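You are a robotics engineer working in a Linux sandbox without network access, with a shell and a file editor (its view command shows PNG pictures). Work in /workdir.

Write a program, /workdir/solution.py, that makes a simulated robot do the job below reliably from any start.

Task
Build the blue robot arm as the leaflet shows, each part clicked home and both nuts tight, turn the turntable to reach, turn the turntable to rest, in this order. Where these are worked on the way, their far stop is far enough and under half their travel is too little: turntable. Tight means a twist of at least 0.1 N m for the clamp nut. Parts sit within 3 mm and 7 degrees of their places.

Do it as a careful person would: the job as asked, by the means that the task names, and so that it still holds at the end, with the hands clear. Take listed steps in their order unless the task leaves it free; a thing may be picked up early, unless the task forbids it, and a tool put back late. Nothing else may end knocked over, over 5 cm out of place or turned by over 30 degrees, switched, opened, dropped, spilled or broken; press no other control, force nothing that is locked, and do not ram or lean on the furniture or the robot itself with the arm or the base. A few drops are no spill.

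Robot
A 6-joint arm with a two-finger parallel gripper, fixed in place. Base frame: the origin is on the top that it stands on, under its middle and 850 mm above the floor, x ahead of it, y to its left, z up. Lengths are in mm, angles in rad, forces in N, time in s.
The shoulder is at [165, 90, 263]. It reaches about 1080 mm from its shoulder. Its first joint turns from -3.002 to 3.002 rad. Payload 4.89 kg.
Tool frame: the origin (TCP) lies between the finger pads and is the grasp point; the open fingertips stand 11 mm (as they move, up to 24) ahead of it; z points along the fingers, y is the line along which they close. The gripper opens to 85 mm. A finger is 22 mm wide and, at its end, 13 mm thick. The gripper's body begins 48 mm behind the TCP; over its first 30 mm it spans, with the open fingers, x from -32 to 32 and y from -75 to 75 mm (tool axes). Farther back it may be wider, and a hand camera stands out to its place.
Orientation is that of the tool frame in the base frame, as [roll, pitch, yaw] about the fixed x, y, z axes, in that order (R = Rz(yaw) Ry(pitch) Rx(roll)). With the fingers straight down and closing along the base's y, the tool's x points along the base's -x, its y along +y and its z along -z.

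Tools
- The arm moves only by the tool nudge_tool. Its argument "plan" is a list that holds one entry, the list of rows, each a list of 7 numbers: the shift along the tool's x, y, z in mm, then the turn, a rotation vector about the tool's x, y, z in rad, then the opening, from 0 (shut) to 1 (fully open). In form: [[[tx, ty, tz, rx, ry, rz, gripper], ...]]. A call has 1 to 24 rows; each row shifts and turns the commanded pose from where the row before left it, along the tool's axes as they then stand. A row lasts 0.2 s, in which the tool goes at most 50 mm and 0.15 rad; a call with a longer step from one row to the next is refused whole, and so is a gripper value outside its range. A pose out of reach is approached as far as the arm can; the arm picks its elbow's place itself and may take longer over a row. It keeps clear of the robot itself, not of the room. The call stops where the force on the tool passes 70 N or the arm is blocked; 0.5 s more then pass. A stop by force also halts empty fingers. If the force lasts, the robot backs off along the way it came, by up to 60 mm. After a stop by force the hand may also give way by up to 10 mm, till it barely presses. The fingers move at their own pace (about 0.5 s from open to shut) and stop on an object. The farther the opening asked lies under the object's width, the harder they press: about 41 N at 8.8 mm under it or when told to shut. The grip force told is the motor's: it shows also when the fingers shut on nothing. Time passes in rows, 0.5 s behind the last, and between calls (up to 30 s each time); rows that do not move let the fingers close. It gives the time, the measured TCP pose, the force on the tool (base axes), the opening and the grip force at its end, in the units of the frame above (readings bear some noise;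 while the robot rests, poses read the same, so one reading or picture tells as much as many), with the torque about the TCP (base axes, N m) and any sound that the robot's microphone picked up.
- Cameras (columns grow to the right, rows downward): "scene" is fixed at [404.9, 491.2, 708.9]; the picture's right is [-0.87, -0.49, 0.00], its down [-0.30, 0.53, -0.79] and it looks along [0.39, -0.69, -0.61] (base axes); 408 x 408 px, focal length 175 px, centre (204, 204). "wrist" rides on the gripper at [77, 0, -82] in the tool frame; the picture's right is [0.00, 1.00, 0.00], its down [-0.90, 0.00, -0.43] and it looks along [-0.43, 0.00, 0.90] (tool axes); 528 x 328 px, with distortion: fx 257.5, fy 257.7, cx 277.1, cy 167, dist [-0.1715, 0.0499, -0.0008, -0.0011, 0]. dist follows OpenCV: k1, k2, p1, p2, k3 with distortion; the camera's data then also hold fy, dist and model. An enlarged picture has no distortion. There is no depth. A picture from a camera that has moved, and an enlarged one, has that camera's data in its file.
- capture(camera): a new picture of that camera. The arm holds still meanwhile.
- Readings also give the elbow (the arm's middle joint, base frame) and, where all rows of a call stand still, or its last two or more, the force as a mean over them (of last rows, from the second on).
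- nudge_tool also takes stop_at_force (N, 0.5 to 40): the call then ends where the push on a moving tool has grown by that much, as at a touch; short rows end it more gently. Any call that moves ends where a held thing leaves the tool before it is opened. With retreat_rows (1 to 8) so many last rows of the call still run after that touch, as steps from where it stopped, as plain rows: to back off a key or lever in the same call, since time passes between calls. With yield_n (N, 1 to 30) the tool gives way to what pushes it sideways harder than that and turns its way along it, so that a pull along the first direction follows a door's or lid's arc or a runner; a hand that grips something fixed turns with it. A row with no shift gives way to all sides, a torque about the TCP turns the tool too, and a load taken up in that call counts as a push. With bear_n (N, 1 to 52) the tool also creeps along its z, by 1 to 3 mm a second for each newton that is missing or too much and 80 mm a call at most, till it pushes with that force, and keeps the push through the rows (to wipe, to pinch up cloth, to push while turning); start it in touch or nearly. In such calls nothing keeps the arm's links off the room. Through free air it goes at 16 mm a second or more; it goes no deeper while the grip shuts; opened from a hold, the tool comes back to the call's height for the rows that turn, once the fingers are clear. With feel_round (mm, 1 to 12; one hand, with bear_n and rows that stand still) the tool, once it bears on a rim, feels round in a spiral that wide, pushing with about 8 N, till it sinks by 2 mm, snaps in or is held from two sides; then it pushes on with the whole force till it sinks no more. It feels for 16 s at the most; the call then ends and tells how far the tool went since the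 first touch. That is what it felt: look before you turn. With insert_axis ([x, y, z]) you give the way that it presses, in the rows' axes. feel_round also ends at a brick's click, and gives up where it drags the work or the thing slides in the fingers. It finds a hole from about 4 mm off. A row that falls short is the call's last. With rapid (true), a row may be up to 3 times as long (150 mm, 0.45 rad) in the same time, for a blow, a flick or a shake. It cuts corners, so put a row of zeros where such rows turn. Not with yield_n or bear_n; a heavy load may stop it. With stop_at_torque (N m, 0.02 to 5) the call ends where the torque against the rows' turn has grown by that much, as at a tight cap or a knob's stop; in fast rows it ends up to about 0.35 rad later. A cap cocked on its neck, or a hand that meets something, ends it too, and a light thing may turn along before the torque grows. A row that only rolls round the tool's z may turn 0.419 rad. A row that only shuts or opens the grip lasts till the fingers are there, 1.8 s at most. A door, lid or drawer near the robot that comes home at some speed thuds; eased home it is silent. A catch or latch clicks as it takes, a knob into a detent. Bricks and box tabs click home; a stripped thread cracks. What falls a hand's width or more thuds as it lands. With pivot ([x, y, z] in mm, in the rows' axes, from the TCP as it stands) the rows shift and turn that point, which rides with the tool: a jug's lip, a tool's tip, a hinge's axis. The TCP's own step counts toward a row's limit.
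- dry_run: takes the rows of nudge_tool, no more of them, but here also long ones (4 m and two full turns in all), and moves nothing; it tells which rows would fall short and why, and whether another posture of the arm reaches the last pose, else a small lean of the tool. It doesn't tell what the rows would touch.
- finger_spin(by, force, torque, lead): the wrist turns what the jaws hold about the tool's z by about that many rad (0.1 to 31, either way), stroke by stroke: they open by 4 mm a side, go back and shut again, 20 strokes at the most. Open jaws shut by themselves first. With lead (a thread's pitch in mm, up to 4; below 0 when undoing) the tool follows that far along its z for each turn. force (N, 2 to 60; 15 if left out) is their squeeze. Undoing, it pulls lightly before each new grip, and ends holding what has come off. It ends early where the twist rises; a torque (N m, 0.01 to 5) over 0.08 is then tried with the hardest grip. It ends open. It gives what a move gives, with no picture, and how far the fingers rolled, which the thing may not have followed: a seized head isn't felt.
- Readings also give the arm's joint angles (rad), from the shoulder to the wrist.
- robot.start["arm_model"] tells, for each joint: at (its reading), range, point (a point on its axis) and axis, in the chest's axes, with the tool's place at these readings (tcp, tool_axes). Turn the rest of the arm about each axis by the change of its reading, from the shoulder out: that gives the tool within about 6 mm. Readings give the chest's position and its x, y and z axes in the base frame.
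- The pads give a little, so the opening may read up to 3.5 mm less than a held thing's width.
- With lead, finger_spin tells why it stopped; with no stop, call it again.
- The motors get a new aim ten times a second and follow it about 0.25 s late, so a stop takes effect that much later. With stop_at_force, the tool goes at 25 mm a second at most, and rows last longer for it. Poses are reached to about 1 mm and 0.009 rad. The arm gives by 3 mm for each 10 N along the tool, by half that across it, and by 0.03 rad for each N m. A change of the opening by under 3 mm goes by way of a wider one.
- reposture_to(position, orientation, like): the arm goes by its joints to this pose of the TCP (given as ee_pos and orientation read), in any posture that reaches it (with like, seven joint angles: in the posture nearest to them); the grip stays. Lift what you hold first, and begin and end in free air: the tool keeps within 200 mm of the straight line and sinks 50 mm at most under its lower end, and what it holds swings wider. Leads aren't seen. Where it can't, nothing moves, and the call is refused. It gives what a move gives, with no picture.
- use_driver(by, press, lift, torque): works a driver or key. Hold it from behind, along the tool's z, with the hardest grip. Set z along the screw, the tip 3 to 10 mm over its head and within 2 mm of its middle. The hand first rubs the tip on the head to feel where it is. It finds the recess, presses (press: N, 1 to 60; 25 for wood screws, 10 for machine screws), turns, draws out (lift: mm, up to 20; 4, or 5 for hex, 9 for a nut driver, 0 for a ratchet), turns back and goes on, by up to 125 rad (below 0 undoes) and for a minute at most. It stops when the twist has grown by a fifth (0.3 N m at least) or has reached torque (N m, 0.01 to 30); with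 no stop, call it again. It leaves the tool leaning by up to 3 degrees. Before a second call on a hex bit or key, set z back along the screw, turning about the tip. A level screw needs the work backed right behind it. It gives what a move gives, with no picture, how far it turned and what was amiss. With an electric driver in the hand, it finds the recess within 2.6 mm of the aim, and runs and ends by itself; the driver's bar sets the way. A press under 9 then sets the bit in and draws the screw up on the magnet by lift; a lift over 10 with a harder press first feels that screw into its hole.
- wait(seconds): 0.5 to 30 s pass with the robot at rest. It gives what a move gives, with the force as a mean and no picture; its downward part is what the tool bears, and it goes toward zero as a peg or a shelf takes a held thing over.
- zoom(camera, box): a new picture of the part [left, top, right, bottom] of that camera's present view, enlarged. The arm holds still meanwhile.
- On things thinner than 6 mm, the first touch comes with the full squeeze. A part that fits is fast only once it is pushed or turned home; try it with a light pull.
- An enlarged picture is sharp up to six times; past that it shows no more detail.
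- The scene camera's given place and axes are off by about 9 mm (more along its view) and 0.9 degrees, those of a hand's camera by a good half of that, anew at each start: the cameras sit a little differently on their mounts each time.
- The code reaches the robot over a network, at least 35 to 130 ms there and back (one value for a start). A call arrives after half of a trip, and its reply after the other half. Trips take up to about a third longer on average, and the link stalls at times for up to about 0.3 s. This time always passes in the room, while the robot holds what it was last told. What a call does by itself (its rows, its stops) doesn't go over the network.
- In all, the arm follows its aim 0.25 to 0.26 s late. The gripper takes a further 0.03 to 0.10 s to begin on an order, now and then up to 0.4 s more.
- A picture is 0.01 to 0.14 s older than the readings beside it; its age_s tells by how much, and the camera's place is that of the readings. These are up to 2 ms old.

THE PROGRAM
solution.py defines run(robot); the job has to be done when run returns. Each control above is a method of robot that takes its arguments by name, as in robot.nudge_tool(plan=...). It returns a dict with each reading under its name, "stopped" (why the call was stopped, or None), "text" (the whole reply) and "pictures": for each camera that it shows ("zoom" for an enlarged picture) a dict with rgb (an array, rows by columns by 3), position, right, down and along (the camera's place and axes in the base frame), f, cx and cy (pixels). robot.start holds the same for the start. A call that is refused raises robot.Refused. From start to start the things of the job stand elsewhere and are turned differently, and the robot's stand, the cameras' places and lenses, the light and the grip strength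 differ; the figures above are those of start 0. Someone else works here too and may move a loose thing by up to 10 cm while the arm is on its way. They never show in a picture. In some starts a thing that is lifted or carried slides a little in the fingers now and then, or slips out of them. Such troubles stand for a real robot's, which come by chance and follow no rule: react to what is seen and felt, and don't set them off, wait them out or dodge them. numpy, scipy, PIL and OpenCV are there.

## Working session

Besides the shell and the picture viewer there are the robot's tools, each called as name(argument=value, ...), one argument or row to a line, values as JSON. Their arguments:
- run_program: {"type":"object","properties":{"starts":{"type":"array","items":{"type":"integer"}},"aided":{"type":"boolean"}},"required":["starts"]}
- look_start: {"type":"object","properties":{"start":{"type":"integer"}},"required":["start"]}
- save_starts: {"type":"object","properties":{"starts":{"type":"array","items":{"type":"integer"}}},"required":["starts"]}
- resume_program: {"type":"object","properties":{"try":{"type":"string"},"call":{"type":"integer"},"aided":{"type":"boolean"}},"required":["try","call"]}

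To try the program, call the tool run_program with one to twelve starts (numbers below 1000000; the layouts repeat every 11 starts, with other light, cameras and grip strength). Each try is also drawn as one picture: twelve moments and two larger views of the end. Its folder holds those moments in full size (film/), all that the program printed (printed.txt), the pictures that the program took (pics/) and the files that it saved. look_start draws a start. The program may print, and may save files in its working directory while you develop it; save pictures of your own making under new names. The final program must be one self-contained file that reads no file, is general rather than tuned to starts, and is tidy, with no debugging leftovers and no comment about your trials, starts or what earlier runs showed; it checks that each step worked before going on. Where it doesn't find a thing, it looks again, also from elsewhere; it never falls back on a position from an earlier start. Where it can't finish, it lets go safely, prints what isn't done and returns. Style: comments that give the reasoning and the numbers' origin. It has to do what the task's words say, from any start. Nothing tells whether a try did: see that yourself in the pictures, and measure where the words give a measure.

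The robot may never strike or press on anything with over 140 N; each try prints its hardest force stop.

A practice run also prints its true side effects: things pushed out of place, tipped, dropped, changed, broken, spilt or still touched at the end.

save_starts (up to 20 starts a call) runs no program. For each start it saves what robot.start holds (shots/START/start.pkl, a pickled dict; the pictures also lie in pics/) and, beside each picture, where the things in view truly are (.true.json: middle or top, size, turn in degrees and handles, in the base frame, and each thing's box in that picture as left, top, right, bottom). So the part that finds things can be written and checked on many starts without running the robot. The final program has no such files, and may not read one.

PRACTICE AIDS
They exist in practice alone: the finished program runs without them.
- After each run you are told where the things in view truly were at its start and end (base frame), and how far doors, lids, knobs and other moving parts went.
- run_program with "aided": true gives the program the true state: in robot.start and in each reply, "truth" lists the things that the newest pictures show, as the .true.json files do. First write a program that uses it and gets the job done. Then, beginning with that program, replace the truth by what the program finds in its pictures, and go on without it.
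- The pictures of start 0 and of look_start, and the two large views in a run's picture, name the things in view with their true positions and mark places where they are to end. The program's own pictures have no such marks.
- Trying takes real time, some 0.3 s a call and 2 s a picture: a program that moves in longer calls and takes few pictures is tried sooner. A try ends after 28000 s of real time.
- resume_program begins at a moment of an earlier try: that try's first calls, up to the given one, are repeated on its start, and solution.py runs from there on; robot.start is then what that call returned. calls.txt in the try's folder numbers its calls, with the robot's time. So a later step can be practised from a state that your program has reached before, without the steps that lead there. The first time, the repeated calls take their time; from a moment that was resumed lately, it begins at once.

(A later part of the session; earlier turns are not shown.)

```bash
cd /workdir && cat src/e_arm.py src/a_head.py; cat x_log.py
```

```text
# ---------------------------------------------------------------- the robot
# Link lengths and ranges are those of robot.start["arm_model"]; the hand's sizes are those given for it,
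# filled in from enlarged pictures of it.

FIRST_AXIS = np.array([60.0, 0.0, 263.0])       # where the first joint's axis meets the shoulder's
UPPER, LOWER, SIDE, WRIST, TOOL = 425.0, 392.0, 134.0, 100.0, 242.0
STRETCH = UPPER + LOWER - 5                     # the elbow stays a little bent, or it moves badly
ROLL = 3.0                                      # the last joint ends at 3.05
FULL = 85.0                                     # the widest opening
CAMERA = pose((77.0, 0.0, -81.3), axes((-0.43, 0.0, 0.903), Y))


def wrist_of(position, z):
    """For a TCP and a tool axis: the wrist's middle, and the arm plane's outward and sideways directions."""
    middle = position - TOOL * z
    d = middle - FIRST_AXIS
    turn = heading(d) - np.arcsin(min(1.0, SIDE / np.hypot(d[0], d[1])))
    return middle, level(turn), level(turn + np.pi / 2)


def roll_of(T):
    """The last joint's angle at a tool pose."""
    z = T[:3, 2]
    zero = unit(cross(wrist_of(T[:3, 3], z)[2], z))
    return np.arctan2(z @ cross(zero, T[:3, 0]), zero @ T[:3, 0])


def tool_pose(position, z, roll):
    z = unit(z)
    zero = cross(wrist_of(position, z)[2], z)
    return pose(position, axes(z, zero)) @ pose(turn=Z * roll)


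def links(T):
    """Points down the middle of the wrist and the lower arm at a tool pose, or None if it is out of reach."""
    z = T[:3, 2]
    middle, outward, sideways = wrist_of(T[:3, 3], z)
    link = middle - WRIST * unit(cross(z, sideways))
    r, h = (link - FIRST_AXIS) @ outward, link[2] - FIRST_AXIS[2]
    d = np.hypot(r, h)
    if not 200 < d < STRETCH or r < 120 or abs(z @ sideways) > 0.93 or abs(roll_of(T)) > ROLL:
        return None
    lean = np.arctan2(r, h) - np.arccos((UPPER ** 2 + d ** 2 - LOWER ** 2) / (2 * UPPER * d))
    elbow = FIRST_AXIS + UPPER * (np.sin(lean) * outward + np.cos(lean) * Z)
    end = link - SIDE * sideways
    return np.array([T[:3, 3] - 150 * z, middle, link, end, 0.7 * end + 0.3 * elbow, 0.4 * end + 0.6 * elbow])


def between(A, B, step=45.0, turn=0.13):
    """Poses from A to B: straight for the TCP, and rolling the way that the last joint allows."""
    far, tilt = np.linalg.norm(B[:3, 3] - A[:3, 3]), angle(A[:3, 2], B[:3, 2])
    first, last = roll_of(A), roll_of(B)
    count = max(1, int(max(far / step, np.hypot(tilt, last - first) / turn)))
    while True:
        poses = [tool_pose(A[:3, 3] + t * (B[:3, 3] - A[:3, 3]), A[:3, 2] + t * (B[:3, 2] - A[:3, 2]),
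                           first + t * (last - first)) for t in np.arange(1, count + 1) / count]
        gaps = np.array([gap(P, Q) for P, Q in zip([A] + poses, poses)])
        if np.all(gaps <= (step, turn)):
            return poses
        count += 1


def fingertip(width):
    """How far the fingertips stand ahead of the TCP: they swing on 57.5 mm links, from 11 mm (open) to 24."""
    return np.sqrt(57.5 ** 2 - (width / 2 - 5.7) ** 2) - 33.3


def hand_boxes(width):
    """The hand as boxes in the tool frame, as rows of lower and upper corners: first the fingers, then the body."""
    tip, w = fingertip(width), width / 2
    half = [[-11, w, tip - 38, 11, w + 7, tip],                       # pad
            [-8, w + 7, tip - 38, 8, w + 13.5, tip - 1],              # finger
            [-14, w + 2, tip - 58, 14, w + 17, tip - 33],             # its joint
            [-9, w + 15, tip - 60, 9, w + 33, tip - 42],              # its heel
            [-20, 5, -85, 20, w + 10, tip - 52],                      # its link
            [-14, 55, -95, 14, 77, -32]]                              # the outer coupler
    other = [[a, -e, c, d, -b, f] for a, b, c, d, e, f in half]
    body = [[-30, -42, -108, 30, 42, -48], [-18, -75, -100, 18, 75, -62],        # palm, cranks
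            [-38, -38, -160, 38, 38, -104], [-59, -18, -128, -32, 18, -85],      # neck, plug
            [62, -16, -124, 100, 16, -86], [35, -8, -132, 70, 8, -105]]          # camera, its bracket
    return np.array([b for pair in zip(half, other) for b in pair] + body, float).reshape(-1, 2, 3)


def hand_solid(width):
    """The fingers, as far as they hide things from the hand's camera."""
    return Solid([box(*b.T, "hand") for b in hand_boxes(width)[:10]], spacing=50)


class Setback(Exception):
    """A step did not work out, and may be tried anew; the message says what was seen or felt."""


class Stuck(Exception):
    """The job cannot be finished; the message says why."""


class Robot:
    """The robot's calls, in terms of poses."""

    def __init__(self, robot):
        self.robot = robot
        self.aim = FULL                   # the opening that is asked for
        self.mount = np.eye(4)            # the camera's true pose in its told one
        self.white = np.full(3, 200.0)    # how the white bench reads in the hand's camera
        self.heard = []
        self.note(robot.start)
        self.lens = robot.start["pictures"]["wrist"]

    def note(self, reply):
        self.reply = reply
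        self.T = pose(reply["ee_pos"], Rotation.from_euler("xyz", reply["orientation"]).as_matrix())
        self.width = reply["width"]
        self.force = np.array(reply["wrist_force"], float)
        self.torque = np.array(reply["ft_torque"], float)
        self.stopped = reply["stopped"] or ("out of reach" if "out of reach" in reply["text"] else None)
        self.heard += [line for line in reply["text"].splitlines() if line.startswith("heard")]
        return reply

    def has_heard(self, sound):
        """Whether this sound has come since it was last asked for."""
        came = any(sound in line for line in self.heard)
        self.heard = [line.replace(sound, "") for line in self.heard]
        return came

    def call(self, name, **arguments):
        return self.note(getattr(self.robot, name)(**arguments))

    def send(self, poses, start=None, **options):
        """One call whose rows go through these tool poses."""
        rows, last = [], self.T if start is None else start
        for T in poses:
            step = inv(last) @ T
            rows.append([*map(float, step[:3, 3]), *map(float, rotvec(step)), float(np.clip(self.aim / FULL, 0, 1))])
            last = T
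        return self.call("nudge_tool", plan=[rows], **options)

    def follow(self, poses, **options):
        """Goes through the poses; tells whether it got to the end without a stop."""
        for i in range(0, len(poses), 24):
            self.send(poses[i:i + 24], **options)
            if self.stopped:
                return False
        return True

    def move(self, *goals, step=45.0, turn=0.13, **options):
        poses = []
        for A, B in zip((self.T,) + goals, goals):
            poses += between(A, B, step, turn)
        return self.follow(poses, **options)

    def settle(self, goal, point=(0, 0, 0), within=(0.3, 0.004)):
        """A pose is reached to about 1 mm only, but it is read to 0.1 mm: corrects till this point is on it."""
        for _ in range(5):
            if np.all(np.less(gap(self.T, goal, point), within)):
                break
            if not self.move(goal):
                break
        return gap(self.T, goal, point)

    def open(self, width):
        self.aim = width
        self.send([self.T])

    def look(self, point, size, balance=False):
        """An enlarged picture about size mm high with this point in its middle, as far as the camera sees it."""
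        lens = self.lens
        local = apply(inv(self.T @ CAMERA @ self.mount), point)
        flat = local[:2] / local[2]
        r2 = min(flat @ flat, 1.5)
        middle = np.array([lens["cx"], lens["cy"]]) + lens["f"] * flat * (1 + lens["dist"][0] * r2 + lens["dist"][1] * r2 ** 2)
        whole = np.array(lens["rgb"].shape[1::-1], float)
        half = whole / 2 * np.clip(size * lens["f"] / local[2] / whole[1], 1 / 6, 1)
        middle = np.clip(middle, half, whole - half)
        picture = self.robot.zoom(camera="wrist", box=[float(v) for v in (*(middle - half), *(middle + half))])
        if balance:
            self.white = white_of(picture["pictures"]["zoom"]["rgb"])
        view = View(picture["pictures"]["zoom"], self.mount, self.white)
        view.hand = hand_solid(self.width), self.T
        return view


"""Builds the kit's robot arm as its leaflet shows, then turns it to REACH and back to REST.

Lengths are in mm, angles in rad, forces in N. A pose is a 4 x 4 matrix.
"""
import collections
import contextlib
import functools
import itertools

import cv2
import numpy as np
from scipy.spatial import ConvexHull
from scipy.spatial.transform import Rotation

X, Y, Z = np.eye(3)


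# ---------------------------------------------------------------- poses

def unit(v):
    v = np.asarray(v, float)
    return v / np.sqrt((v * v).sum(-1, keepdims=True) + 1e-24)


def cross(a, b):
    """The cross product; for single vectors it is ten times as quick as numpy's."""
    return np.array([a[1] * b[2] - a[2] * b[1], a[2] * b[0] - a[0] * b[2], a[0] * b[1] - a[1] * b[0]])


def pose(position=(0, 0, 0), turn=(0, 0, 0)):
    """A pose from a position and a rotation vector or matrix."""
    T = np.eye(4)
    turn = np.asarray(turn, float)
    T[:3, :3] = turn if turn.ndim == 2 else cv2.Rodrigues(turn)[0]
    T[:3, 3] = position
    return T


def axes(z, x):
    """The rotation matrix with this z axis whose x axis is nearest to x."""
    z = unit(z)
    x = unit(x - z * np.dot(x, z))
    return np.array([x, cross(z, x), z]).T


def inv(T):
    return pose(-T[:3, :3].T @ T[:3, 3], T[:3, :3].T)


def apply(T, points):
    return np.asarray(points, float) @ T[:3, :3].T + T[:3, 3]


def rotvec(R):
    return cv2.Rodrigues(np.ascontiguousarray(R[:3, :3]))[0].ravel()


def shifted(T, by):
    return pose(by) @ T


def raised(T, by):
    return shifted(T, by * Z)


def drawn_back(T, by):
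    """A tool pose moved back along its own axis."""
    return T @ pose(-by * Z)


def planar(T):
    """The nearest pose that stands upright on the bench."""
    return pose((T[0, 3], T[1, 3], 0), heading(T[:3, 0]) * Z)


def about(point, turn):
    """The motion that turns things about this point."""
    return pose(point, turn) @ pose(-np.asarray(point, float))


def gap(A, B, point=(0, 0, 0)):
    """How far two poses of a thing are apart, at this point of it: (mm, rad)."""
    return np.linalg.norm(apply(A, point) - apply(B, point)), np.linalg.norm(rotvec(inv(A) @ B))


def angle(a, b):
    return np.arccos(np.clip(np.dot(unit(a), unit(b)), -1, 1))


def heading(v):
    return np.arctan2(v[1], v[0])


def wrap(a):
    return (a + np.pi) % (2 * np.pi) - np.pi


def level(a):
    """The level unit vector with this heading."""
    return np.array([np.cos(a), np.sin(a), 0.0])




# ======== dev logging
import time,pickle,os,traceback
np.set_printoptions(suppress=True,precision=1,linewidth=250)
LOGF=open('log.txt','w',buffering=1); T00=time.time(); JOB=[None]; NV=[0]
def L(*a): print('%4.0f'%(JOB[0].arm.reply['time'] if JOB[0] else 0),*a,file=LOGF)
def show(T): return '%s%s'%(T[:3,3],Rotation.from_matrix(T[:3,:3]).as_euler('xyz',degrees=True))
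def wrapm(cls,name,before=None,after=None):
    f=getattr(cls,name)
    def g(self,*a,**k):
        c=before(self,*a,**k) if before else None
        r=f(self,*a,**k)
        if after: after(self,r,c,*a,**k)
        return r
    setattr(cls,name,g)
def overlay(view,items,tag):
    im=(255*np.clip(view.rgb[...,::-1]*.85,0,1)**.6).astype(np.uint8).copy()
    for solid,T in items:
        e=Edges(solid,T,view,1,[i for i in items if i[0] is not solid],500)
        if len(e.points):
            for p,s in zip(view.project(apply(T,e.points))[0],e.support(T)): cv2.circle(im,tuple(int(k) for k in p*16),12,(0,255,255) if s>.3 else (255,0,255),-1,cv2.LINE_AA,4)
    NV[0]+=1; cv2.putText(im,'%d %s'%(NV[0],tag),(3,14),0,.5,(0,0,255),1); cv2.imwrite('o%03d.jpg'%NV[0],im); return 'o%d'%NV[0]
STD=('time','ee_pos','orientation','wrist_force','ft_torque','width','grasp_force','joint angles','elbow',"joints allow a turn about the tool's z of",'chest position','chest axes')
def a_call(s,r,c,name,**k):
    extra=[l[:110].replace('the force on the tool changed by as much as was asked','force').split('; the commanded')[0] for l in r['text'].split('\n') if l.split(':')[0] not in STD and l and not l.startswith('mean force')]
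    j=JOB[0]
    if extra or 'bear_n' in k:
        L('    ',name[:6],{a:b for a,b in k.items() if a in('bear_n','stop_at_force')},('h=%.1f'%j.height() if j.held else s.T[:3,3]),'F',s.force,'w%.1f'%s.width,extra)
wrapm(Robot,'call',after=a_call)
wrapm(Job,'calibrate',after=lambda s,r,c,*a:L('calibrated',r,show(s.bench.base),s.arm.mount[:3,3],rotvec(s.arm.mount)*1000))
wrapm(Job,'handle',before=lambda s,p,straight=True:L('==',p.name,'' if straight else 'ASIDE','rt %.0f cpu %.0f'%(time.time()-T00,time.process_time())))
wrapm(Bench,'search',after=lambda s,r,c,parts,views:L('  search',len(views),{p.name[:9]:round(float(v),2) for p,v in r.items()}))
wrapm(Bench,'examine',before=lambda s,p,v:p.T,after=lambda s,r,c,p,v:L('  examine %.2f'%r[1],show(r[0]),'moved %.1f %.2f'%gap(c,r[0],p.solid.centre),[overlay(w,[(p.solid,r[0])],p.name) for w in v]))
wrapm(Bench,'track',before=lambda s,*a,**k:s.turntable,after=lambda s,r,c,v,*a,**k:L('  track %.2f'%r,show(inv(c)@s.turntable),'angle %.1f'%np.degrees(s.turned),[overlay(w,list(zip(s.built(),(s.base,s.turntable)))+([(JOB[0].held.solid,JOB[0].arm.T@JOB[0].H)] if JOB[0].held else []),'track') for w in v]))
def a_sits(s,r,c,p,v,*a):
    seat=s.seat_of(p); bl=s.things(but=[p]); T,sup=fit(p.solid,seat,v,(2,1),bl,(.5,.5,.1,.01,.01,.01)); F,o=fit(p.solid,seat,v,(5,2.5,1),bl,(2,2,3,.1,.1,.1))
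    L('  sits',p.name,r,'%.2f %.2f'%(sup,o),show(inv(seat)@F),[overlay(w,[(p.solid,T)],'sits') for w in v] if not r or len(v)==1 else '')
wrapm(Bench,'sits',after=a_sits)
def b_take(s,p,st,v):
    gr=p.grasps; G=gr.G[st.g]; T=st.T@G; w=gr.width[st.g]
    L('  take w%.1f+%d tip%s dir%s lean %.0f roll %.1f cost %.1f'%(w,st.room,apply(G,Z*fingertip(w)).round(0),G[:3,2]+0,np.degrees(angle(T[:3,2],-Z)),roll_of(T),st.cost),'seat' if st.straight else 'PARK','twist %.2f'%st.twist if st.twist else '')
wrapm(Job,'take',before=b_take,after=lambda s,r,c,p,st,v:L('  holds w%.1f'%s.arm.width,show(s.H@p.grasps.G[st.g])))
def b_regard(s,view):
    p=s.held; pads=s.arm.T@pose(Z*(fingertip(s.arm.width)-4)); T=s.arm.T@s.H
    _,kept=fit(p.solid,T,[view],(1.5,1),[],(.25,.25,.25,.004,.004,.004),pads); P,sup=fit(p.solid,T,[view],(4,2,1),[],(3,.3,3,.01,.15,.01),pads)
    return s.H,'kept %.2f free %.2f %s'%(kept,sup,show(inv(pads)@P@inv(T)@pads))
wrapm(Job,'regard',before=b_regard,after=lambda s,r,c,v:L('  regard',c[1],'' if c[0] is s.H else 'SLIP %.2f '%r+show(s.H@inv(c[0]))))
wrapm(Job,'press_home',after=lambda s,r,c:L('  home',r,show(inv(s.bench.seat_of(s.held))@s.arm.T@s.H)))
wrapm(Job,'turn_to',after=lambda s,r,c,g:L('turned',r,'%.1f'%np.degrees(s.bench.turned)))
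def dump(j,name): pickle.dump(dict(base=j.bench.base,turntable=j.bench.turntable,board=j.bench.board,parts=[(p.T,p.seated) for p in j.bench.parts],T=j.arm.T,H=j.H,held=j.held and j.held.name,width=j.arm.width),open(name,'wb'))
_init=Setback.__init__
def _si(s,*a): _init(s,*a); L('  SETBACK',*a); dump(JOB[0],'state%04d.pkl'%JOB[0].arm.reply['time'])
Setback.__init__=_si
def run(robot):
    job=JOB[0]=Job(robot)
    try: job.do()
    except (Stuck,Setback,robot.Refused) as t: print('Giving up',t); L('GIVING UP',traceback.format_exc())
    except Exception: print('CRASH',traceback.format_exc()[-600:]); L('CRASH',traceback.format_exc()); return
    job.finish(); L('END rt %.0f cpu %.0f'%(time.time()-T00,time.process_time()))
```

```bash
cd /workdir && cat src/c_vision.py src/b_solid.py
```

```text
# ---------------------------------------------------------------- pictures

# Middle hue and its half width (degrees), then the saturations between which the colour becomes sure.
HUES = {"blue": (229, 17, 0.18, 0.5), "green": (163, 28, 0.15, 0.45), "red": (1, 11, 0.35, 0.65),
        "purple": (270, 22, 0.15, 0.45), "orange": (26, 11, 0.6, 0.8), "brass": (41, 11, 0.64, 0.8),
        "wood": (33, 14, 0.15, 0.3)}


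def ramp(x, zero, one):
    return np.clip((x - zero) / (one - zero), 0, 1)


def colour_maps(rgb):
    """For each pixel of a white-balanced picture (the bench reads 1), how well it goes with each of COLOURS (0 to 255)."""
    hue, saturation, value = cv2.split(cv2.cvtColor(rgb + np.float32(0.01), cv2.COLOR_RGB2HSV))
    maps = np.full(rgb.shape[:2] + (len(COLOURS),), 255, np.uint8)
    vivid = saturation * np.clip(0.6 + 0.45 * value, 1, 1.3)        # strong light washes colours out
    lit = 255 * ramp(value, 0.02, 0.05)
    for name, (middle, width, pale, strong) in HUES.items():
        off = np.abs((hue - middle + 180) % 360 - 180)
        maps[..., COLOURS.index(name)] = ramp(off, 1.5 * width, 0.8 * width) * ramp(vivid, pale, strong) * lit
    plain = ramp(saturation, 0.5, 0.3)
    maps[..., COLOURS.index("black")] = 255 * np.maximum(ramp(value, 0.3, 0.12), 0.3 * plain)
    maps[..., COLOURS.index("white")] = 255 * plain * ramp(value, 0.08, 0.25)
    maps[..., COLOURS.index("grey")] = 255 * np.maximum(plain, 0.3)
    return maps


def white_of(rgb):
    """How the white bench reads in a picture: the bright ones among its pale pixels, short of glare."""
    pixels = rgb[::3, ::3].reshape(-1, 3).astype(float)
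    pixels = pixels[(pixels.min(1) > 0.6 * pixels.max(1)) & (pixels.max(1) < 254)]
    if len(pixels) < 50:
        return np.full(3, 200.0)
    return np.median(pixels[np.argsort(pixels.sum(1))[int(0.6 * len(pixels)):int(0.9 * len(pixels))]], 0)


class View:
    """An enlarged picture (these have no distortion) with its camera's pose."""

    def __init__(self, picture, mount, white):
        self.rgb = picture["rgb"].astype(np.float32) / np.asarray(white, np.float32)
        self.f = picture["f"]
        self.centre = np.array([picture["cx"], picture["cy"]]) - 0.5      # a pixel's middle is at its number
        self.centre_pixel = np.array(self.rgb.shape[1::-1]) / 2
        self.told = pose(picture["position"], axes(picture["along"], np.asarray(picture["right"], float)))
        self.mount = mount
        self.hand = None              # (solid, pose) of the fingers, which hide a part of the picture
        self.levels = {}

    @property
    def camera(self):
        return self.told @ self.mount

    def project(self, points):
        local = apply(inv(self.camera), points)
        return self.centre + self.f * local[..., :2] / local[..., 2:], local[..., 2]

    def rays(self, pixels):
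        flat = (np.asarray(pixels, float) - self.centre) / self.f
        return unit(np.concatenate([flat, np.ones_like(flat[..., :1])], -1)) @ self.camera[:3, :3].T

    def on_plane(self, pixels, z):
        rays, origin = self.rays(pixels), self.camera[:3, 3]
        return origin + rays * (z - origin[2]) / rays[..., 2:]

    def inside(self, pixels, margin=0):
        return np.all((pixels >= margin) & (pixels <= np.array(self.rgb.shape[1::-1]) - 1 - margin), axis=-1)

    def scale(self, point):
        """Pixels for each mm at this point."""
        return self.f / self.project(point)[1]

    def blurred(self, step):
        """Tones and colour maps, smoothed for reading at every step-th pixel."""
        if step not in self.levels:
            soft = cv2.GaussianBlur(self.rgb, (0, 0), 0.7 * step)
            self.levels[step] = soft, colour_maps(soft)
        return self.levels[step]


def sample(image, pixels):
    pixels = pixels.astype(np.float32)
    return cv2.remap(image, pixels[..., 0], pixels[..., 1], cv2.INTER_LINEAR, borderMode=cv2.BORDER_REPLICATE)


def lookup(maps, pixels, channel):
    u = np.clip(np.rint(pixels[..., 0]).astype(int), 0, maps.shape[1] - 1)
    v = np.clip(np.rint(pixels[..., 1]).astype(int), 0, maps.shape[0] - 1)
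    return maps[v, u, channel] / 255


# ---------------------------------------------------------------- fitting solids to pictures

def hidden(points, origin, blockers):
    """Which of these points lie behind one of the (solid, pose) pairs, seen from origin."""
    mask = np.zeros(len(points), bool)
    rays, far = unit(points - origin), np.linalg.norm(points - origin, axis=1)
    for solid, T in blockers:
        middle = apply(T, solid.centre) - origin
        near = np.flatnonzero(~mask & ((rays @ middle) ** 2 >= middle @ middle - solid.reach ** 2))
        if len(near):
            mask[near] = solid.cast(apply(inv(T), origin), rays[near] @ T[:3, :3])[0] < far[near] - 1.5
    return mask


def outline(solid, origin, most=500, aside=0.5):
    """The edge points of a solid that show from origin, all in the solid's own frame.

    Returns their numbers, places, the directions across them and the colours on their two sides
    (-1 where the background shows).
    """
    e = solid.edges
    look = unit(e[:, :3] - origin)
    facing1, facing2 = (look * e[:, 6:9]).sum(1) < 0, (look * e[:, 9:12]).sum(1) < 0
    bend = (e[:, 6:9] * e[:, 9:12]).sum(1)
    rim = facing1 != facing2
    end_on = np.abs((look * e[:, 3:6]).sum(1)) > 0.95
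    index = np.flatnonzero((rim | (facing1 & (bend < 0.9))) & ~end_on)
    if len(index) > most:
        index = index[np.linspace(0, len(index) - 1, most).astype(int)]
    e, look, rim, bend = e[index], look[index], rim[index], bend[index]
    outward = e[:, 6:9] + e[:, 9:12]
    across = unit(np.cross(e[:, 3:6], look))
    across *= np.where((across * outward).sum(1) < 0, -1, 1)[:, None]
    # A rounded edge shows where the sight line grazes it, or, seen from the front, at its crest.
    points = e[:, :3] + e[:, 12:13] * (np.where(rim[:, None], across, unit(outward)) - outward / (1 + bend[:, None]))
    far = np.linalg.norm(e[:, :3] - origin, axis=1)
    free = solid.cast(origin, look, shrink=0.05)[0] > far - 0.3
    index, points, across, far, corner = index[free], points[free], across[free], far[free], e[free, :3]
    colours, normals = [], []
    for sign in (-1, 1):
        length, face = solid.cast(origin, unit(corner + sign * aside * across - origin))
        colours.append(np.where(np.isfinite(length), solid.colours[solid.owner[face]], -1))
        normals.append(solid.planes[face, :3])
    shows = (colours[0] != colours[1]) | ((colours[0] >= 0) & ((normals[0] * normals[1]).sum(1) < 0.9))
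    return index[shows], points[shows], across[shows], np.column_stack(colours)[shows]


class Edges:
    """A solid's edge points in one view, each with the likeliest picture edges found across it."""

    def __init__(self, solid, T, view, reach, blockers, most):
        origin = view.camera[:3, 3]
        index, points, across, colours = outline(solid, apply(inv(T), origin), most)
        world = apply(T, points)
        pixels, depth = view.project(world)
        keep = view.inside(pixels, 3) & (depth > 20)
        keep[keep] = ~hidden(world[keep], origin, list(blockers) + ([view.hand] if view.hand else []))
        self.view, self.index, self.points, self.colours = view, index[keep], points[keep], colours[keep]
        pixels, world = pixels[keep], world[keep]
        along = unit(view.project(world + 0.1 * solid.edges[self.index, 3:6] @ T[:3, :3].T)[0] - pixels)
        normal = along[:, ::-1] * [1, -1]
        side = view.project(world + 0.1 * across[keep] @ T[:3, :3].T)[0] - pixels
        self.normal = normal * np.where((normal * side).sum(1) < 0, -1, 1)[:, None]
        self.scale = view.scale(apply(T, solid.centre))
        self.found = self.worth = np.zeros((0, 4))
        if len(pixels):
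            self.search(pixels, along, reach)

    def search(self, pixels, along, reach):
        step = int(np.clip(2 ** np.floor(np.log2(reach * self.scale / 8)), 1, 4))
        half = int(reach * self.scale / step) + 4
        tones, maps = self.view.blurred(step)
        line = pixels[:, None] + step * np.arange(-half, half + 1)[:, None] * self.normal[:, None]
        profile = sum(sample(tones, line + k * step * along[:, None]) for k in (-2, 0, 2)) / 3
        change = np.square(profile[:, 2:] - profile[:, :-2])
        slope = np.sqrt(change.sum(2))
        before, here, after = slope[:, :-2], slope[:, 1:-1], slope[:, 2:]
        contrast = (change[:, 1:-1] / (4 * profile[:, 2:-2] + 0.08)).sum(2)       # grain grows with the root of the light
        worth = np.where((here >= before) & (here > after), contrast / (contrast + 0.035 ** 2), 0)
        # The colours on both sides have to be the solid's; a background is anything but the same colour.
        inner, outer = self.colours[:, :1], self.colours[:, 1:]
        own = np.where(inner < 0, outer, inner)
        distinct = own <= COLOURS.index("black")
        for colour, beside in ((inner, line[:, :-4]), (outer, line[:, 4:])):
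            match = lookup(maps, beside, np.where(colour < 0, own, colour))
            worth = worth * np.where(colour >= 0, 0.1 + 0.9 * match, 1 - 0.75 * distinct * match)
        worth = worth * self.view.inside(line[:, 2:-2], 1)
        best = np.argsort(-worth, axis=1)[:, :4]
        before, here, after, self.worth = (np.take_along_axis(a, best, 1) for a in (before, here, after, worth))
        fraction = np.clip(0.5 * (after - before) / np.maximum(2 * here - before - after, 1e-6), -0.5, 0.5)
        self.found = (pixels * self.normal).sum(1)[:, None] + step * (best + 2 - half + fraction)

    def misses(self, T):
        """From each edge point to its candidates, in mm at the solid's distance."""
        return (self.found - (self.view.project(apply(T, self.points))[0] * self.normal).sum(1)[:, None]) / self.scale

    def pulls(self, T, spread):
        """For each point: its expected miss, its weight, and how a shift of the point would change the miss."""
        miss = self.misses(T)
        spread = np.hypot(spread, 0.6 / self.scale)
        chance = self.worth * np.exp(-0.5 * (miss / spread) ** 2)
        total = chance.sum(1)
        camera = self.view.camera
        local = apply(inv(camera), apply(T, self.points))
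        lever = np.column_stack([self.normal, -(self.normal * local[:, :2]).sum(1) / local[:, 2]])
        lever *= self.view.f / self.scale / local[:, 2:]
        weight = total / (total + 0.15) / spread ** 2
        return (chance * miss).sum(1) / (total + 1e-9), weight, lever @ camera[:3, :3].T

    def support(self, T):
        """For each point, from 0 to 1: whether the picture has a fitting edge right there."""
        spread = np.hypot(0.3, 0.8 / self.scale)
        return (self.worth * np.exp(-0.5 * (self.misses(T) / spread) ** 2)).max(1, initial=0)


def borne_out(found, T):
    """The share of a solid's edges that the pictures show: the geometric mean over the two main directions, so that
    a few long lines which happen to run along it count for little."""
    shown = weight = 0.0
    for edges in found:
        spans = edges.normal[:, :, None] * edges.normal[:, None, :]
        whole = spans.sum(0) + 4 * np.eye(2)
        share = np.linalg.det(np.tensordot(edges.support(T), spans, 1)) / np.linalg.det(whole)
        shown += len(spans) * np.sqrt(max(share, 0))
        weight += len(spans)
    return shown / max(weight, 30)


def twisted(T, twist, point):
    return pose(twist[:3]) @ about(point, twist[3:]) @ T


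SPREADS = np.array([0.5, 0.5, 0.35, 0.35, 0.25, 0.25, 0.18, 0.18])      # shares of the reach, narrowing step by step
ALIKE = 0.2                                                             # neighbouring points err alike: five count as one


def fit(solid, T, views, reaches, blockers=(), loose=(20, 20, 20, 1, 1, 1), frame=None, most=400):
    """Moves a solid till its edges lie on the pictures' edges. Returns its pose and the share of edges borne out.

    reaches tells how far (mm) edges are sought in each round, and loose how far the pose may be from the given one:
    mm along and rad about the axes of frame (if none is given, the base's axes through the solid's middle).
    """
    prior, frame = T, pose(apply(T, solid.centre)) if frame is None else frame
    hinge = apply(inv(T), frame[:3, 3])
    turned = np.kron(np.eye(2), frame[:3, :3])
    stiffness = turned @ np.diag(1 / np.square(loose)) @ turned.T
    for reach in reaches:
        found = [Edges(solid, T, view, reach, blockers, most) for view in views]
        for spread in reach * SPREADS:
            middle = apply(T, hinge)
            A, b = stiffness.copy(), stiffness @ np.r_[frame[:3, 3] - middle, rotvec(prior @ inv(T))]
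            for edges in found:
                miss, weight, lever = edges.pulls(T, spread)
                J = np.hstack([lever, np.cross(apply(T, edges.points) - middle, lever)])
                A += ALIKE * J.T @ (J * weight[:, None])
                b += ALIKE * J.T @ (weight * miss)
            T = twisted(T, np.linalg.solve(A, b), middle)
    return T, borne_out(found, T)


def calibrate(solid, T, views):
    """Finds the camera's true pose in its told one, from views all round a solid that stands on the bench.

    The views' common mount is changed in place. Returns the solid's pose and the share of edges borne out.
    """
    mount = views[0].mount
    stiffness = 1 / np.square([6, 6, 12, 0.02, 0.02, 0.02, 50, 50, 1])      # the told pose's errors; the solid is free
    alone = [fit(solid, T, [view], (12, 6, 3, 1.5), loose=(9, 9, 9, 0.015, 0.015, 0.05)) for view in views]
    for reach in (0, 3, 1.5, 1):
        poses = [T] * len(views) if reach else [P for P, _ in alone]
        found = [Edges(solid, P, view, reach or 1.5, (), 700) for P, view in zip(poses, views)]
        for spread in (reach or 12) * SPREADS:
            A, b = np.diag(stiffness), -stiffness * np.r_[mount[:3, 3], rotvec(mount), np.zeros(3)]
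            for edges in found:
                miss, weight, lever = edges.pulls(T, spread)
                points, camera = apply(T, edges.points), edges.view.camera
                J = np.hstack([-lever @ camera[:3, :3], -np.cross(points - camera[:3, 3], lever) @ camera[:3, :3],
                               lever[:, :2], np.cross(points - T[:3, 3], lever)[:, 2:]])
                A += ALIKE * J.T @ (J * weight[:, None])
                b += ALIKE * J.T @ (weight * miss)
            step = np.linalg.solve(A, b)
            mount[:] = mount @ pose(step[:3], step[3:6])
            T = twisted(T, np.r_[step[6:8], 0, 0, 0, step[8]], T[:3, 3])
    return T, np.concatenate([edges.support(T) for edges in found]).mean()


# ---------------------------------------------------------------- searching pictures for solids

BINS = 8          # directions of edges that are told apart
WINDOW = 18       # how far round a seed is searched, in a sketch's pixels
BORDER = 90       # room round a sketch for a window and the longest part


class Sketch:
    """A view brought down to about one pixel for each grain (mm): its edges by direction, and its colours."""

    def __init__(self, view, grain):
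        self.view, self.grain = view, grain
        self.shrink = min(1.0, 1 / (grain * view.scale(view.on_plane(view.centre_pixel, 0))))
        soft = cv2.GaussianBlur(view.rgb, (0, 0), 0.5 / self.shrink)
        small = cv2.resize(soft, None, fx=self.shrink, fy=self.shrink, interpolation=cv2.INTER_LINEAR)
        tones = np.sqrt(small + np.float32(0.02))
        du, dv = (cv2.Sobel(tones, -1, *order) / 4 for order in ((1, 0), (0, 1)))
        uu, uv, vv = (du * du).sum(2), (du * dv).sum(2), (dv * dv).sum(2)
        strength = uu + vv + 0.04 ** 2
        layers = [cv2.dilate(np.maximum((np.cos(a) * (uu - vv) + 2 * np.sin(a) * uv) / strength, 0).astype(np.float32),
                             np.ones((3, 3))) for a in 2 * np.pi * np.arange(BINS) / BINS]
        self.colours = colour_maps(small) / np.float32(255)
        layers = [cv2.blur(layer, (2, 2)) for layer in layers] + list(np.moveaxis(self.colours, 2, 0))
        # Beyond the picture's border all that can be said is "perhaps".
        self.layers = np.pad(np.uint8(np.multiply(layers, 255)), [(0, 0), (BORDER,) * 2, (BORDER,) * 2], constant_values=77)
        self.middle = np.array(small.shape[1::-1]) // 2

    def pixels(self, points):
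        return (self.view.project(points)[0] + 0.5) * self.shrink - 0.5

    def rays_end(self, pixels, z):
        return self.view.on_plane((np.asarray(pixels, float) + 0.5) / self.shrink - 0.5, z)

    def blobs(self, colour, area):
        """Seeds on the patches of this colour that may hold a thing which shows about area (mm2) of it."""
        mask = cv2.morphologyEx(np.uint8(self.colours[..., COLOURS.index(colour)] > 0.5), cv2.MORPH_CLOSE, np.ones((3, 3)))
        count, labels, stats, _ = cv2.connectedComponentsWithStats(mask)
        seeds = []
        for k in range(1, count):
            share = stats[k, cv2.CC_STAT_AREA] * self.grain ** 2 / area
            if 0.2 < share < 8:
                spots = np.argwhere(labels == k)[:, ::-1]
                # A patch that is too large may be several things that touch: its ends are tried too.
                offsets = spots - spots.mean(0)
                along = offsets @ np.linalg.eigh(offsets.T @ offsets)[1][:, 1]
                shares = np.array_split(spots[np.argsort(along)], int(share + 0.6)) if share > 1.4 else []
                seeds += [part.mean(0) for part in [spots] + shares]
        return seeds

    def match(self, solid, T, anywhere=False):
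        """How well the solid fits at best, if it is shifted a little (or anywhere) from this pose, and the pose so shifted."""
        half, stride = (self.middle, 2) if anywhere else (np.array([WINDOW, WINDOW]), 1)
        windows = np.lib.stride_tricks.sliding_window_view(self.layers, 2 * half[::-1] + 1, (1, 2))[..., ::stride, ::stride]
        origin = self.view.camera[:3, 3]
        index, points, across, colours = outline(solid, apply(inv(T), origin), 80 if anywhere else 120, 1.5)
        points, across = apply(T, points), across @ T[:3, :3].T
        here = self.pixels(points)
        du, dv = (self.pixels(points + solid.edges[index, 3:6] @ T[:3, :3].T) - here).T
        direction = np.rint(np.arctan2(du, -dv) * BINS / np.pi).astype(int) % BINS

        def mean(layer, pixels):
            u, v = np.clip(np.rint(pixels).astype(int) + BORDER - half, 0, np.subtract(windows.shape[2:0:-1], 1)).T
            return windows[layer, v, u].sum(0, np.uint16) / (255 * max(len(u), 1))

        beside = np.stack([self.pixels(points + side * max(1.5, self.grain) * across) for side in (-1, 1)], 1)
        own, known = colours.max(1), colours >= 0
        rim = ~known[:, 1] & (own >= 0) & (own <= COLOURS.index("black"))
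        score = (mean(direction, here) * (0.25 + 0.75 * mean(BINS + colours[known], beside[known]))
                 * (1 - 0.6 * mean(BINS + own[rim], 2 * beside[rim, 1] - here[rim])))
        v, u = np.unravel_index(score.argmax(), score.shape)
        middle = apply(T, solid.centre)
        return score[v, u], shifted(T, self.rays_end(self.pixels(middle) + (stride * u, stride * v) - half, middle[2]) - middle)
# ---------------------------------------------------------------- solids

COLOURS = ["blue", "green", "red", "purple", "orange", "brass", "black", "white", "grey", "wood", "hole", "hand"]


class Piece:
    """A convex piece of a solid: its corners, colour and the radius that its edges are rounded by.

    A piece of colour "hole" stands for the mouth of a bore: it is seen, but cannot be touched.
    """

    def __init__(self, corners, colour, radius=0.3):
        self.corners, self.colour, self.radius = np.array(corners, float), colour, radius

    def moved(self, T):
        return Piece(apply(T, self.corners), self.colour, self.radius)

    def faces_and_edges(self):
        hull = ConvexHull(self.corners)
        planes = hull.equations
        edges = []
        for i, (simplex, neighbours) in enumerate(zip(hull.simplices, hull.neighbors)):
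            for k, j in enumerate(neighbours):
                if j > i and planes[i, :3] @ planes[j, :3] < 0.9999:
                    edges.append((*np.delete(simplex, k), planes[i, :3], planes[j, :3]))
        first = np.unique(planes.round(4) + 0.0, axis=0, return_index=True)[1]
        return planes[first], edges, self.corners[hull.simplices]


def box(x, y, z, colour, radius=0.3):
    return Piece(list(itertools.product(x, y, z)), colour, radius)


def prism(outline, span, colour, axis=2, radius=0.3):
    """An outline in the two other axes, drawn out over span along this axis."""
    return Piece([np.insert(np.array(p, float), axis, h) for p in outline for h in span], colour, radius)


def cylinder(centre, r, span, colour, axis=2, radius=0.2, sides=20):
    a = np.arange(sides) * 2 * np.pi / sides
    r = r * 2 / (1 + np.cos(np.pi / sides))       # the polygon straddles the circle
    return prism(np.add(centre, r * np.column_stack([np.cos(a), np.sin(a)])), span, colour, axis, radius)


def tenon(x, y, z, colour, chamfer=1.5, rise=2.5):
    """A box whose top is chamfered all round."""
    top = [(x[0] + chamfer, x[1] - chamfer), (y[0] + chamfer, y[1] - chamfer), (z[1],)]
    return Piece(list(itertools.product(x, y, (z[0], z[1] - rise))) + list(itertools.product(*top)), colour)


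def wall(axis, inner, outer, span, z, colour, lead=(1.3, 2.0)):
    """A pocket's wall between inner and outer along this level axis, its inner top edge cut off as a lead-in."""
    step = np.sign(outer - inner) * lead[0]
    section = [(inner, z[0]), (outer, z[0]), (outer, z[1]), (inner + step, z[1]), (inner, z[1] - lead[1])]
    return prism(section, span, colour, 1 - axis, radius=0.2)


class Solid:
    """A union of convex pieces, with points along its edges (to see it by) and on its skin (to touch it by)."""

    def __init__(self, pieces, spacing=1.5):
        self.pieces = pieces
        planes, rows, triangles = [], [], []
        for k, piece in enumerate(pieces):
            faces, edges, facets = piece.faces_and_edges()
            planes.append(faces)
            if piece.colour != "hole":
                triangles.extend(facets)
            for i, j, n1, n2 in edges:
                a, b = piece.corners[i], piece.corners[j]
                length = np.linalg.norm(b - a)
                count = max(1, int(length / spacing))
                for t in (np.arange(count) + 0.5) / count:
                    rows.append([*(a + t * (b - a)), *(b - a) / length, *n1, *n2, piece.radius, k, i, j, t])
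        self.starts = np.cumsum([0] + [len(p) for p in planes[:-1]])
        self.planes = np.vstack(planes).astype(np.float32)
        self.owner = np.repeat(np.arange(len(pieces)), [len(p) for p in planes])
        self.colours = np.array([COLOURS.index(p.colour) for p in pieces])
        self.corners = np.vstack([p.corners for p in pieces])
        self.low, self.high = self.corners.min(0), self.corners.max(0)
        self.centre = (self.low + self.high) / 2
        self.reach = np.linalg.norm(self.corners - self.centre, axis=1).max()
        rows = np.array(rows)
        self.edges = rows[self.distance(rows[:, :3]) > -0.05]
        self.triangles = np.array(triangles)
        self._skin = None

    @property
    def skin(self):
        """Points about 2 mm apart all over the surface."""
        if self._skin is None:
            points = []
            for a, b, c in self.triangles:
                n = int(max(np.linalg.norm(b - a), np.linalg.norm(c - a), np.linalg.norm(c - b)) / 2) + 1
                u, v = np.nonzero(np.add.outer(np.arange(n + 1), np.arange(n + 1)) <= n)
                points.append(a + np.outer(u / n, b - a) + np.outer(v / n, c - a))
            points = np.vstack(points)
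            points = points[np.unique(np.floor(points / 1.5 + 0.123), axis=0, return_index=True)[1]]
            points = np.vstack([points[self.distance(points) > -0.05], self.corners])
            self._skin = points
        return self._skin

    def distance(self, points):
        """From the surface, below 0 inside; near edges it is a little less than the true one."""
        heights = np.asarray(points, np.float32) @ self.planes[:, :3].T + self.planes[:, 3]
        return np.maximum.reduceat(heights, self.starts, axis=1).min(1)

    def cast(self, origin, rays, shrink=0.0):
        """Where unit rays from origin first meet the solid: their length (inf for a miss) and the face's number."""
        height = (self.planes[:, :3] @ origin + self.planes[:, 3] + shrink).astype(np.float32)
        slope = self.planes[:, :3] @ rays.T.astype(np.float32)
        slope[slope == 0] = 1e-9
        t = -height[:, None] / slope
        entering = np.where(slope < 0, t, np.float32(0))
        enter = np.maximum.reduceat(entering, self.starts)
        leave = np.minimum.reduceat(np.where(slope < 0, np.float32(np.inf), t), self.starts)
        enter[(enter > leave) | (enter <= 0)] = np.inf
        length = enter.min(0)
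        face = np.argmax((entering == length) & (self.owner[:, None] == enter.argmin(0)), axis=0)
        return length, face
```

```bash
cd /workdir && ls runs/017_start0 | grep -v '^o[0-9]' ; ls runs; cat > ov.py <<'EOF'
import sys,cv2,numpy as np,glob
# usage: ov.py RUN n1 n2 ... -> m.png
d=glob.glob('runs/%03d_*'%int(sys.argv[1]))[0]
ims=[cv2.imread('%s/o%03d.jpg'%(d,int(n))) for n in sys.argv[2:]]
k=2 if len(ims)<=4 else 3
h,w=ims[0].shape[:2]
ims=[cv2.resize(i,(w,h)) for i in ims]
while len(ims)%k: ims.append(np.zeros_like(ims[0]))
cv2.imwrite('m.png',np.vstack([np.hstack(ims[i:i+k]) for i in range(0,len(ims),k)]))
EOF
python3 ov.py 17 9 11 13 67 68 69
```

```text
calls.txt
film
film.png
log.txt
pics
printed.txt
solution.py
state0179.pkl
state0883.pkl
002_start1
003_start0
004_start0
005_start0
006_start0
007_start0
008_start0
009_start0
010_start0
011_start0
012_start0
013_start0
014_start0
014_start1
014_start10
014_start2
014_start3
014_start4
014_start5
014_start6
014_start7
014_start8
014_start9
015_start0
015_start4
015_start9
016_start0
017_start0
```

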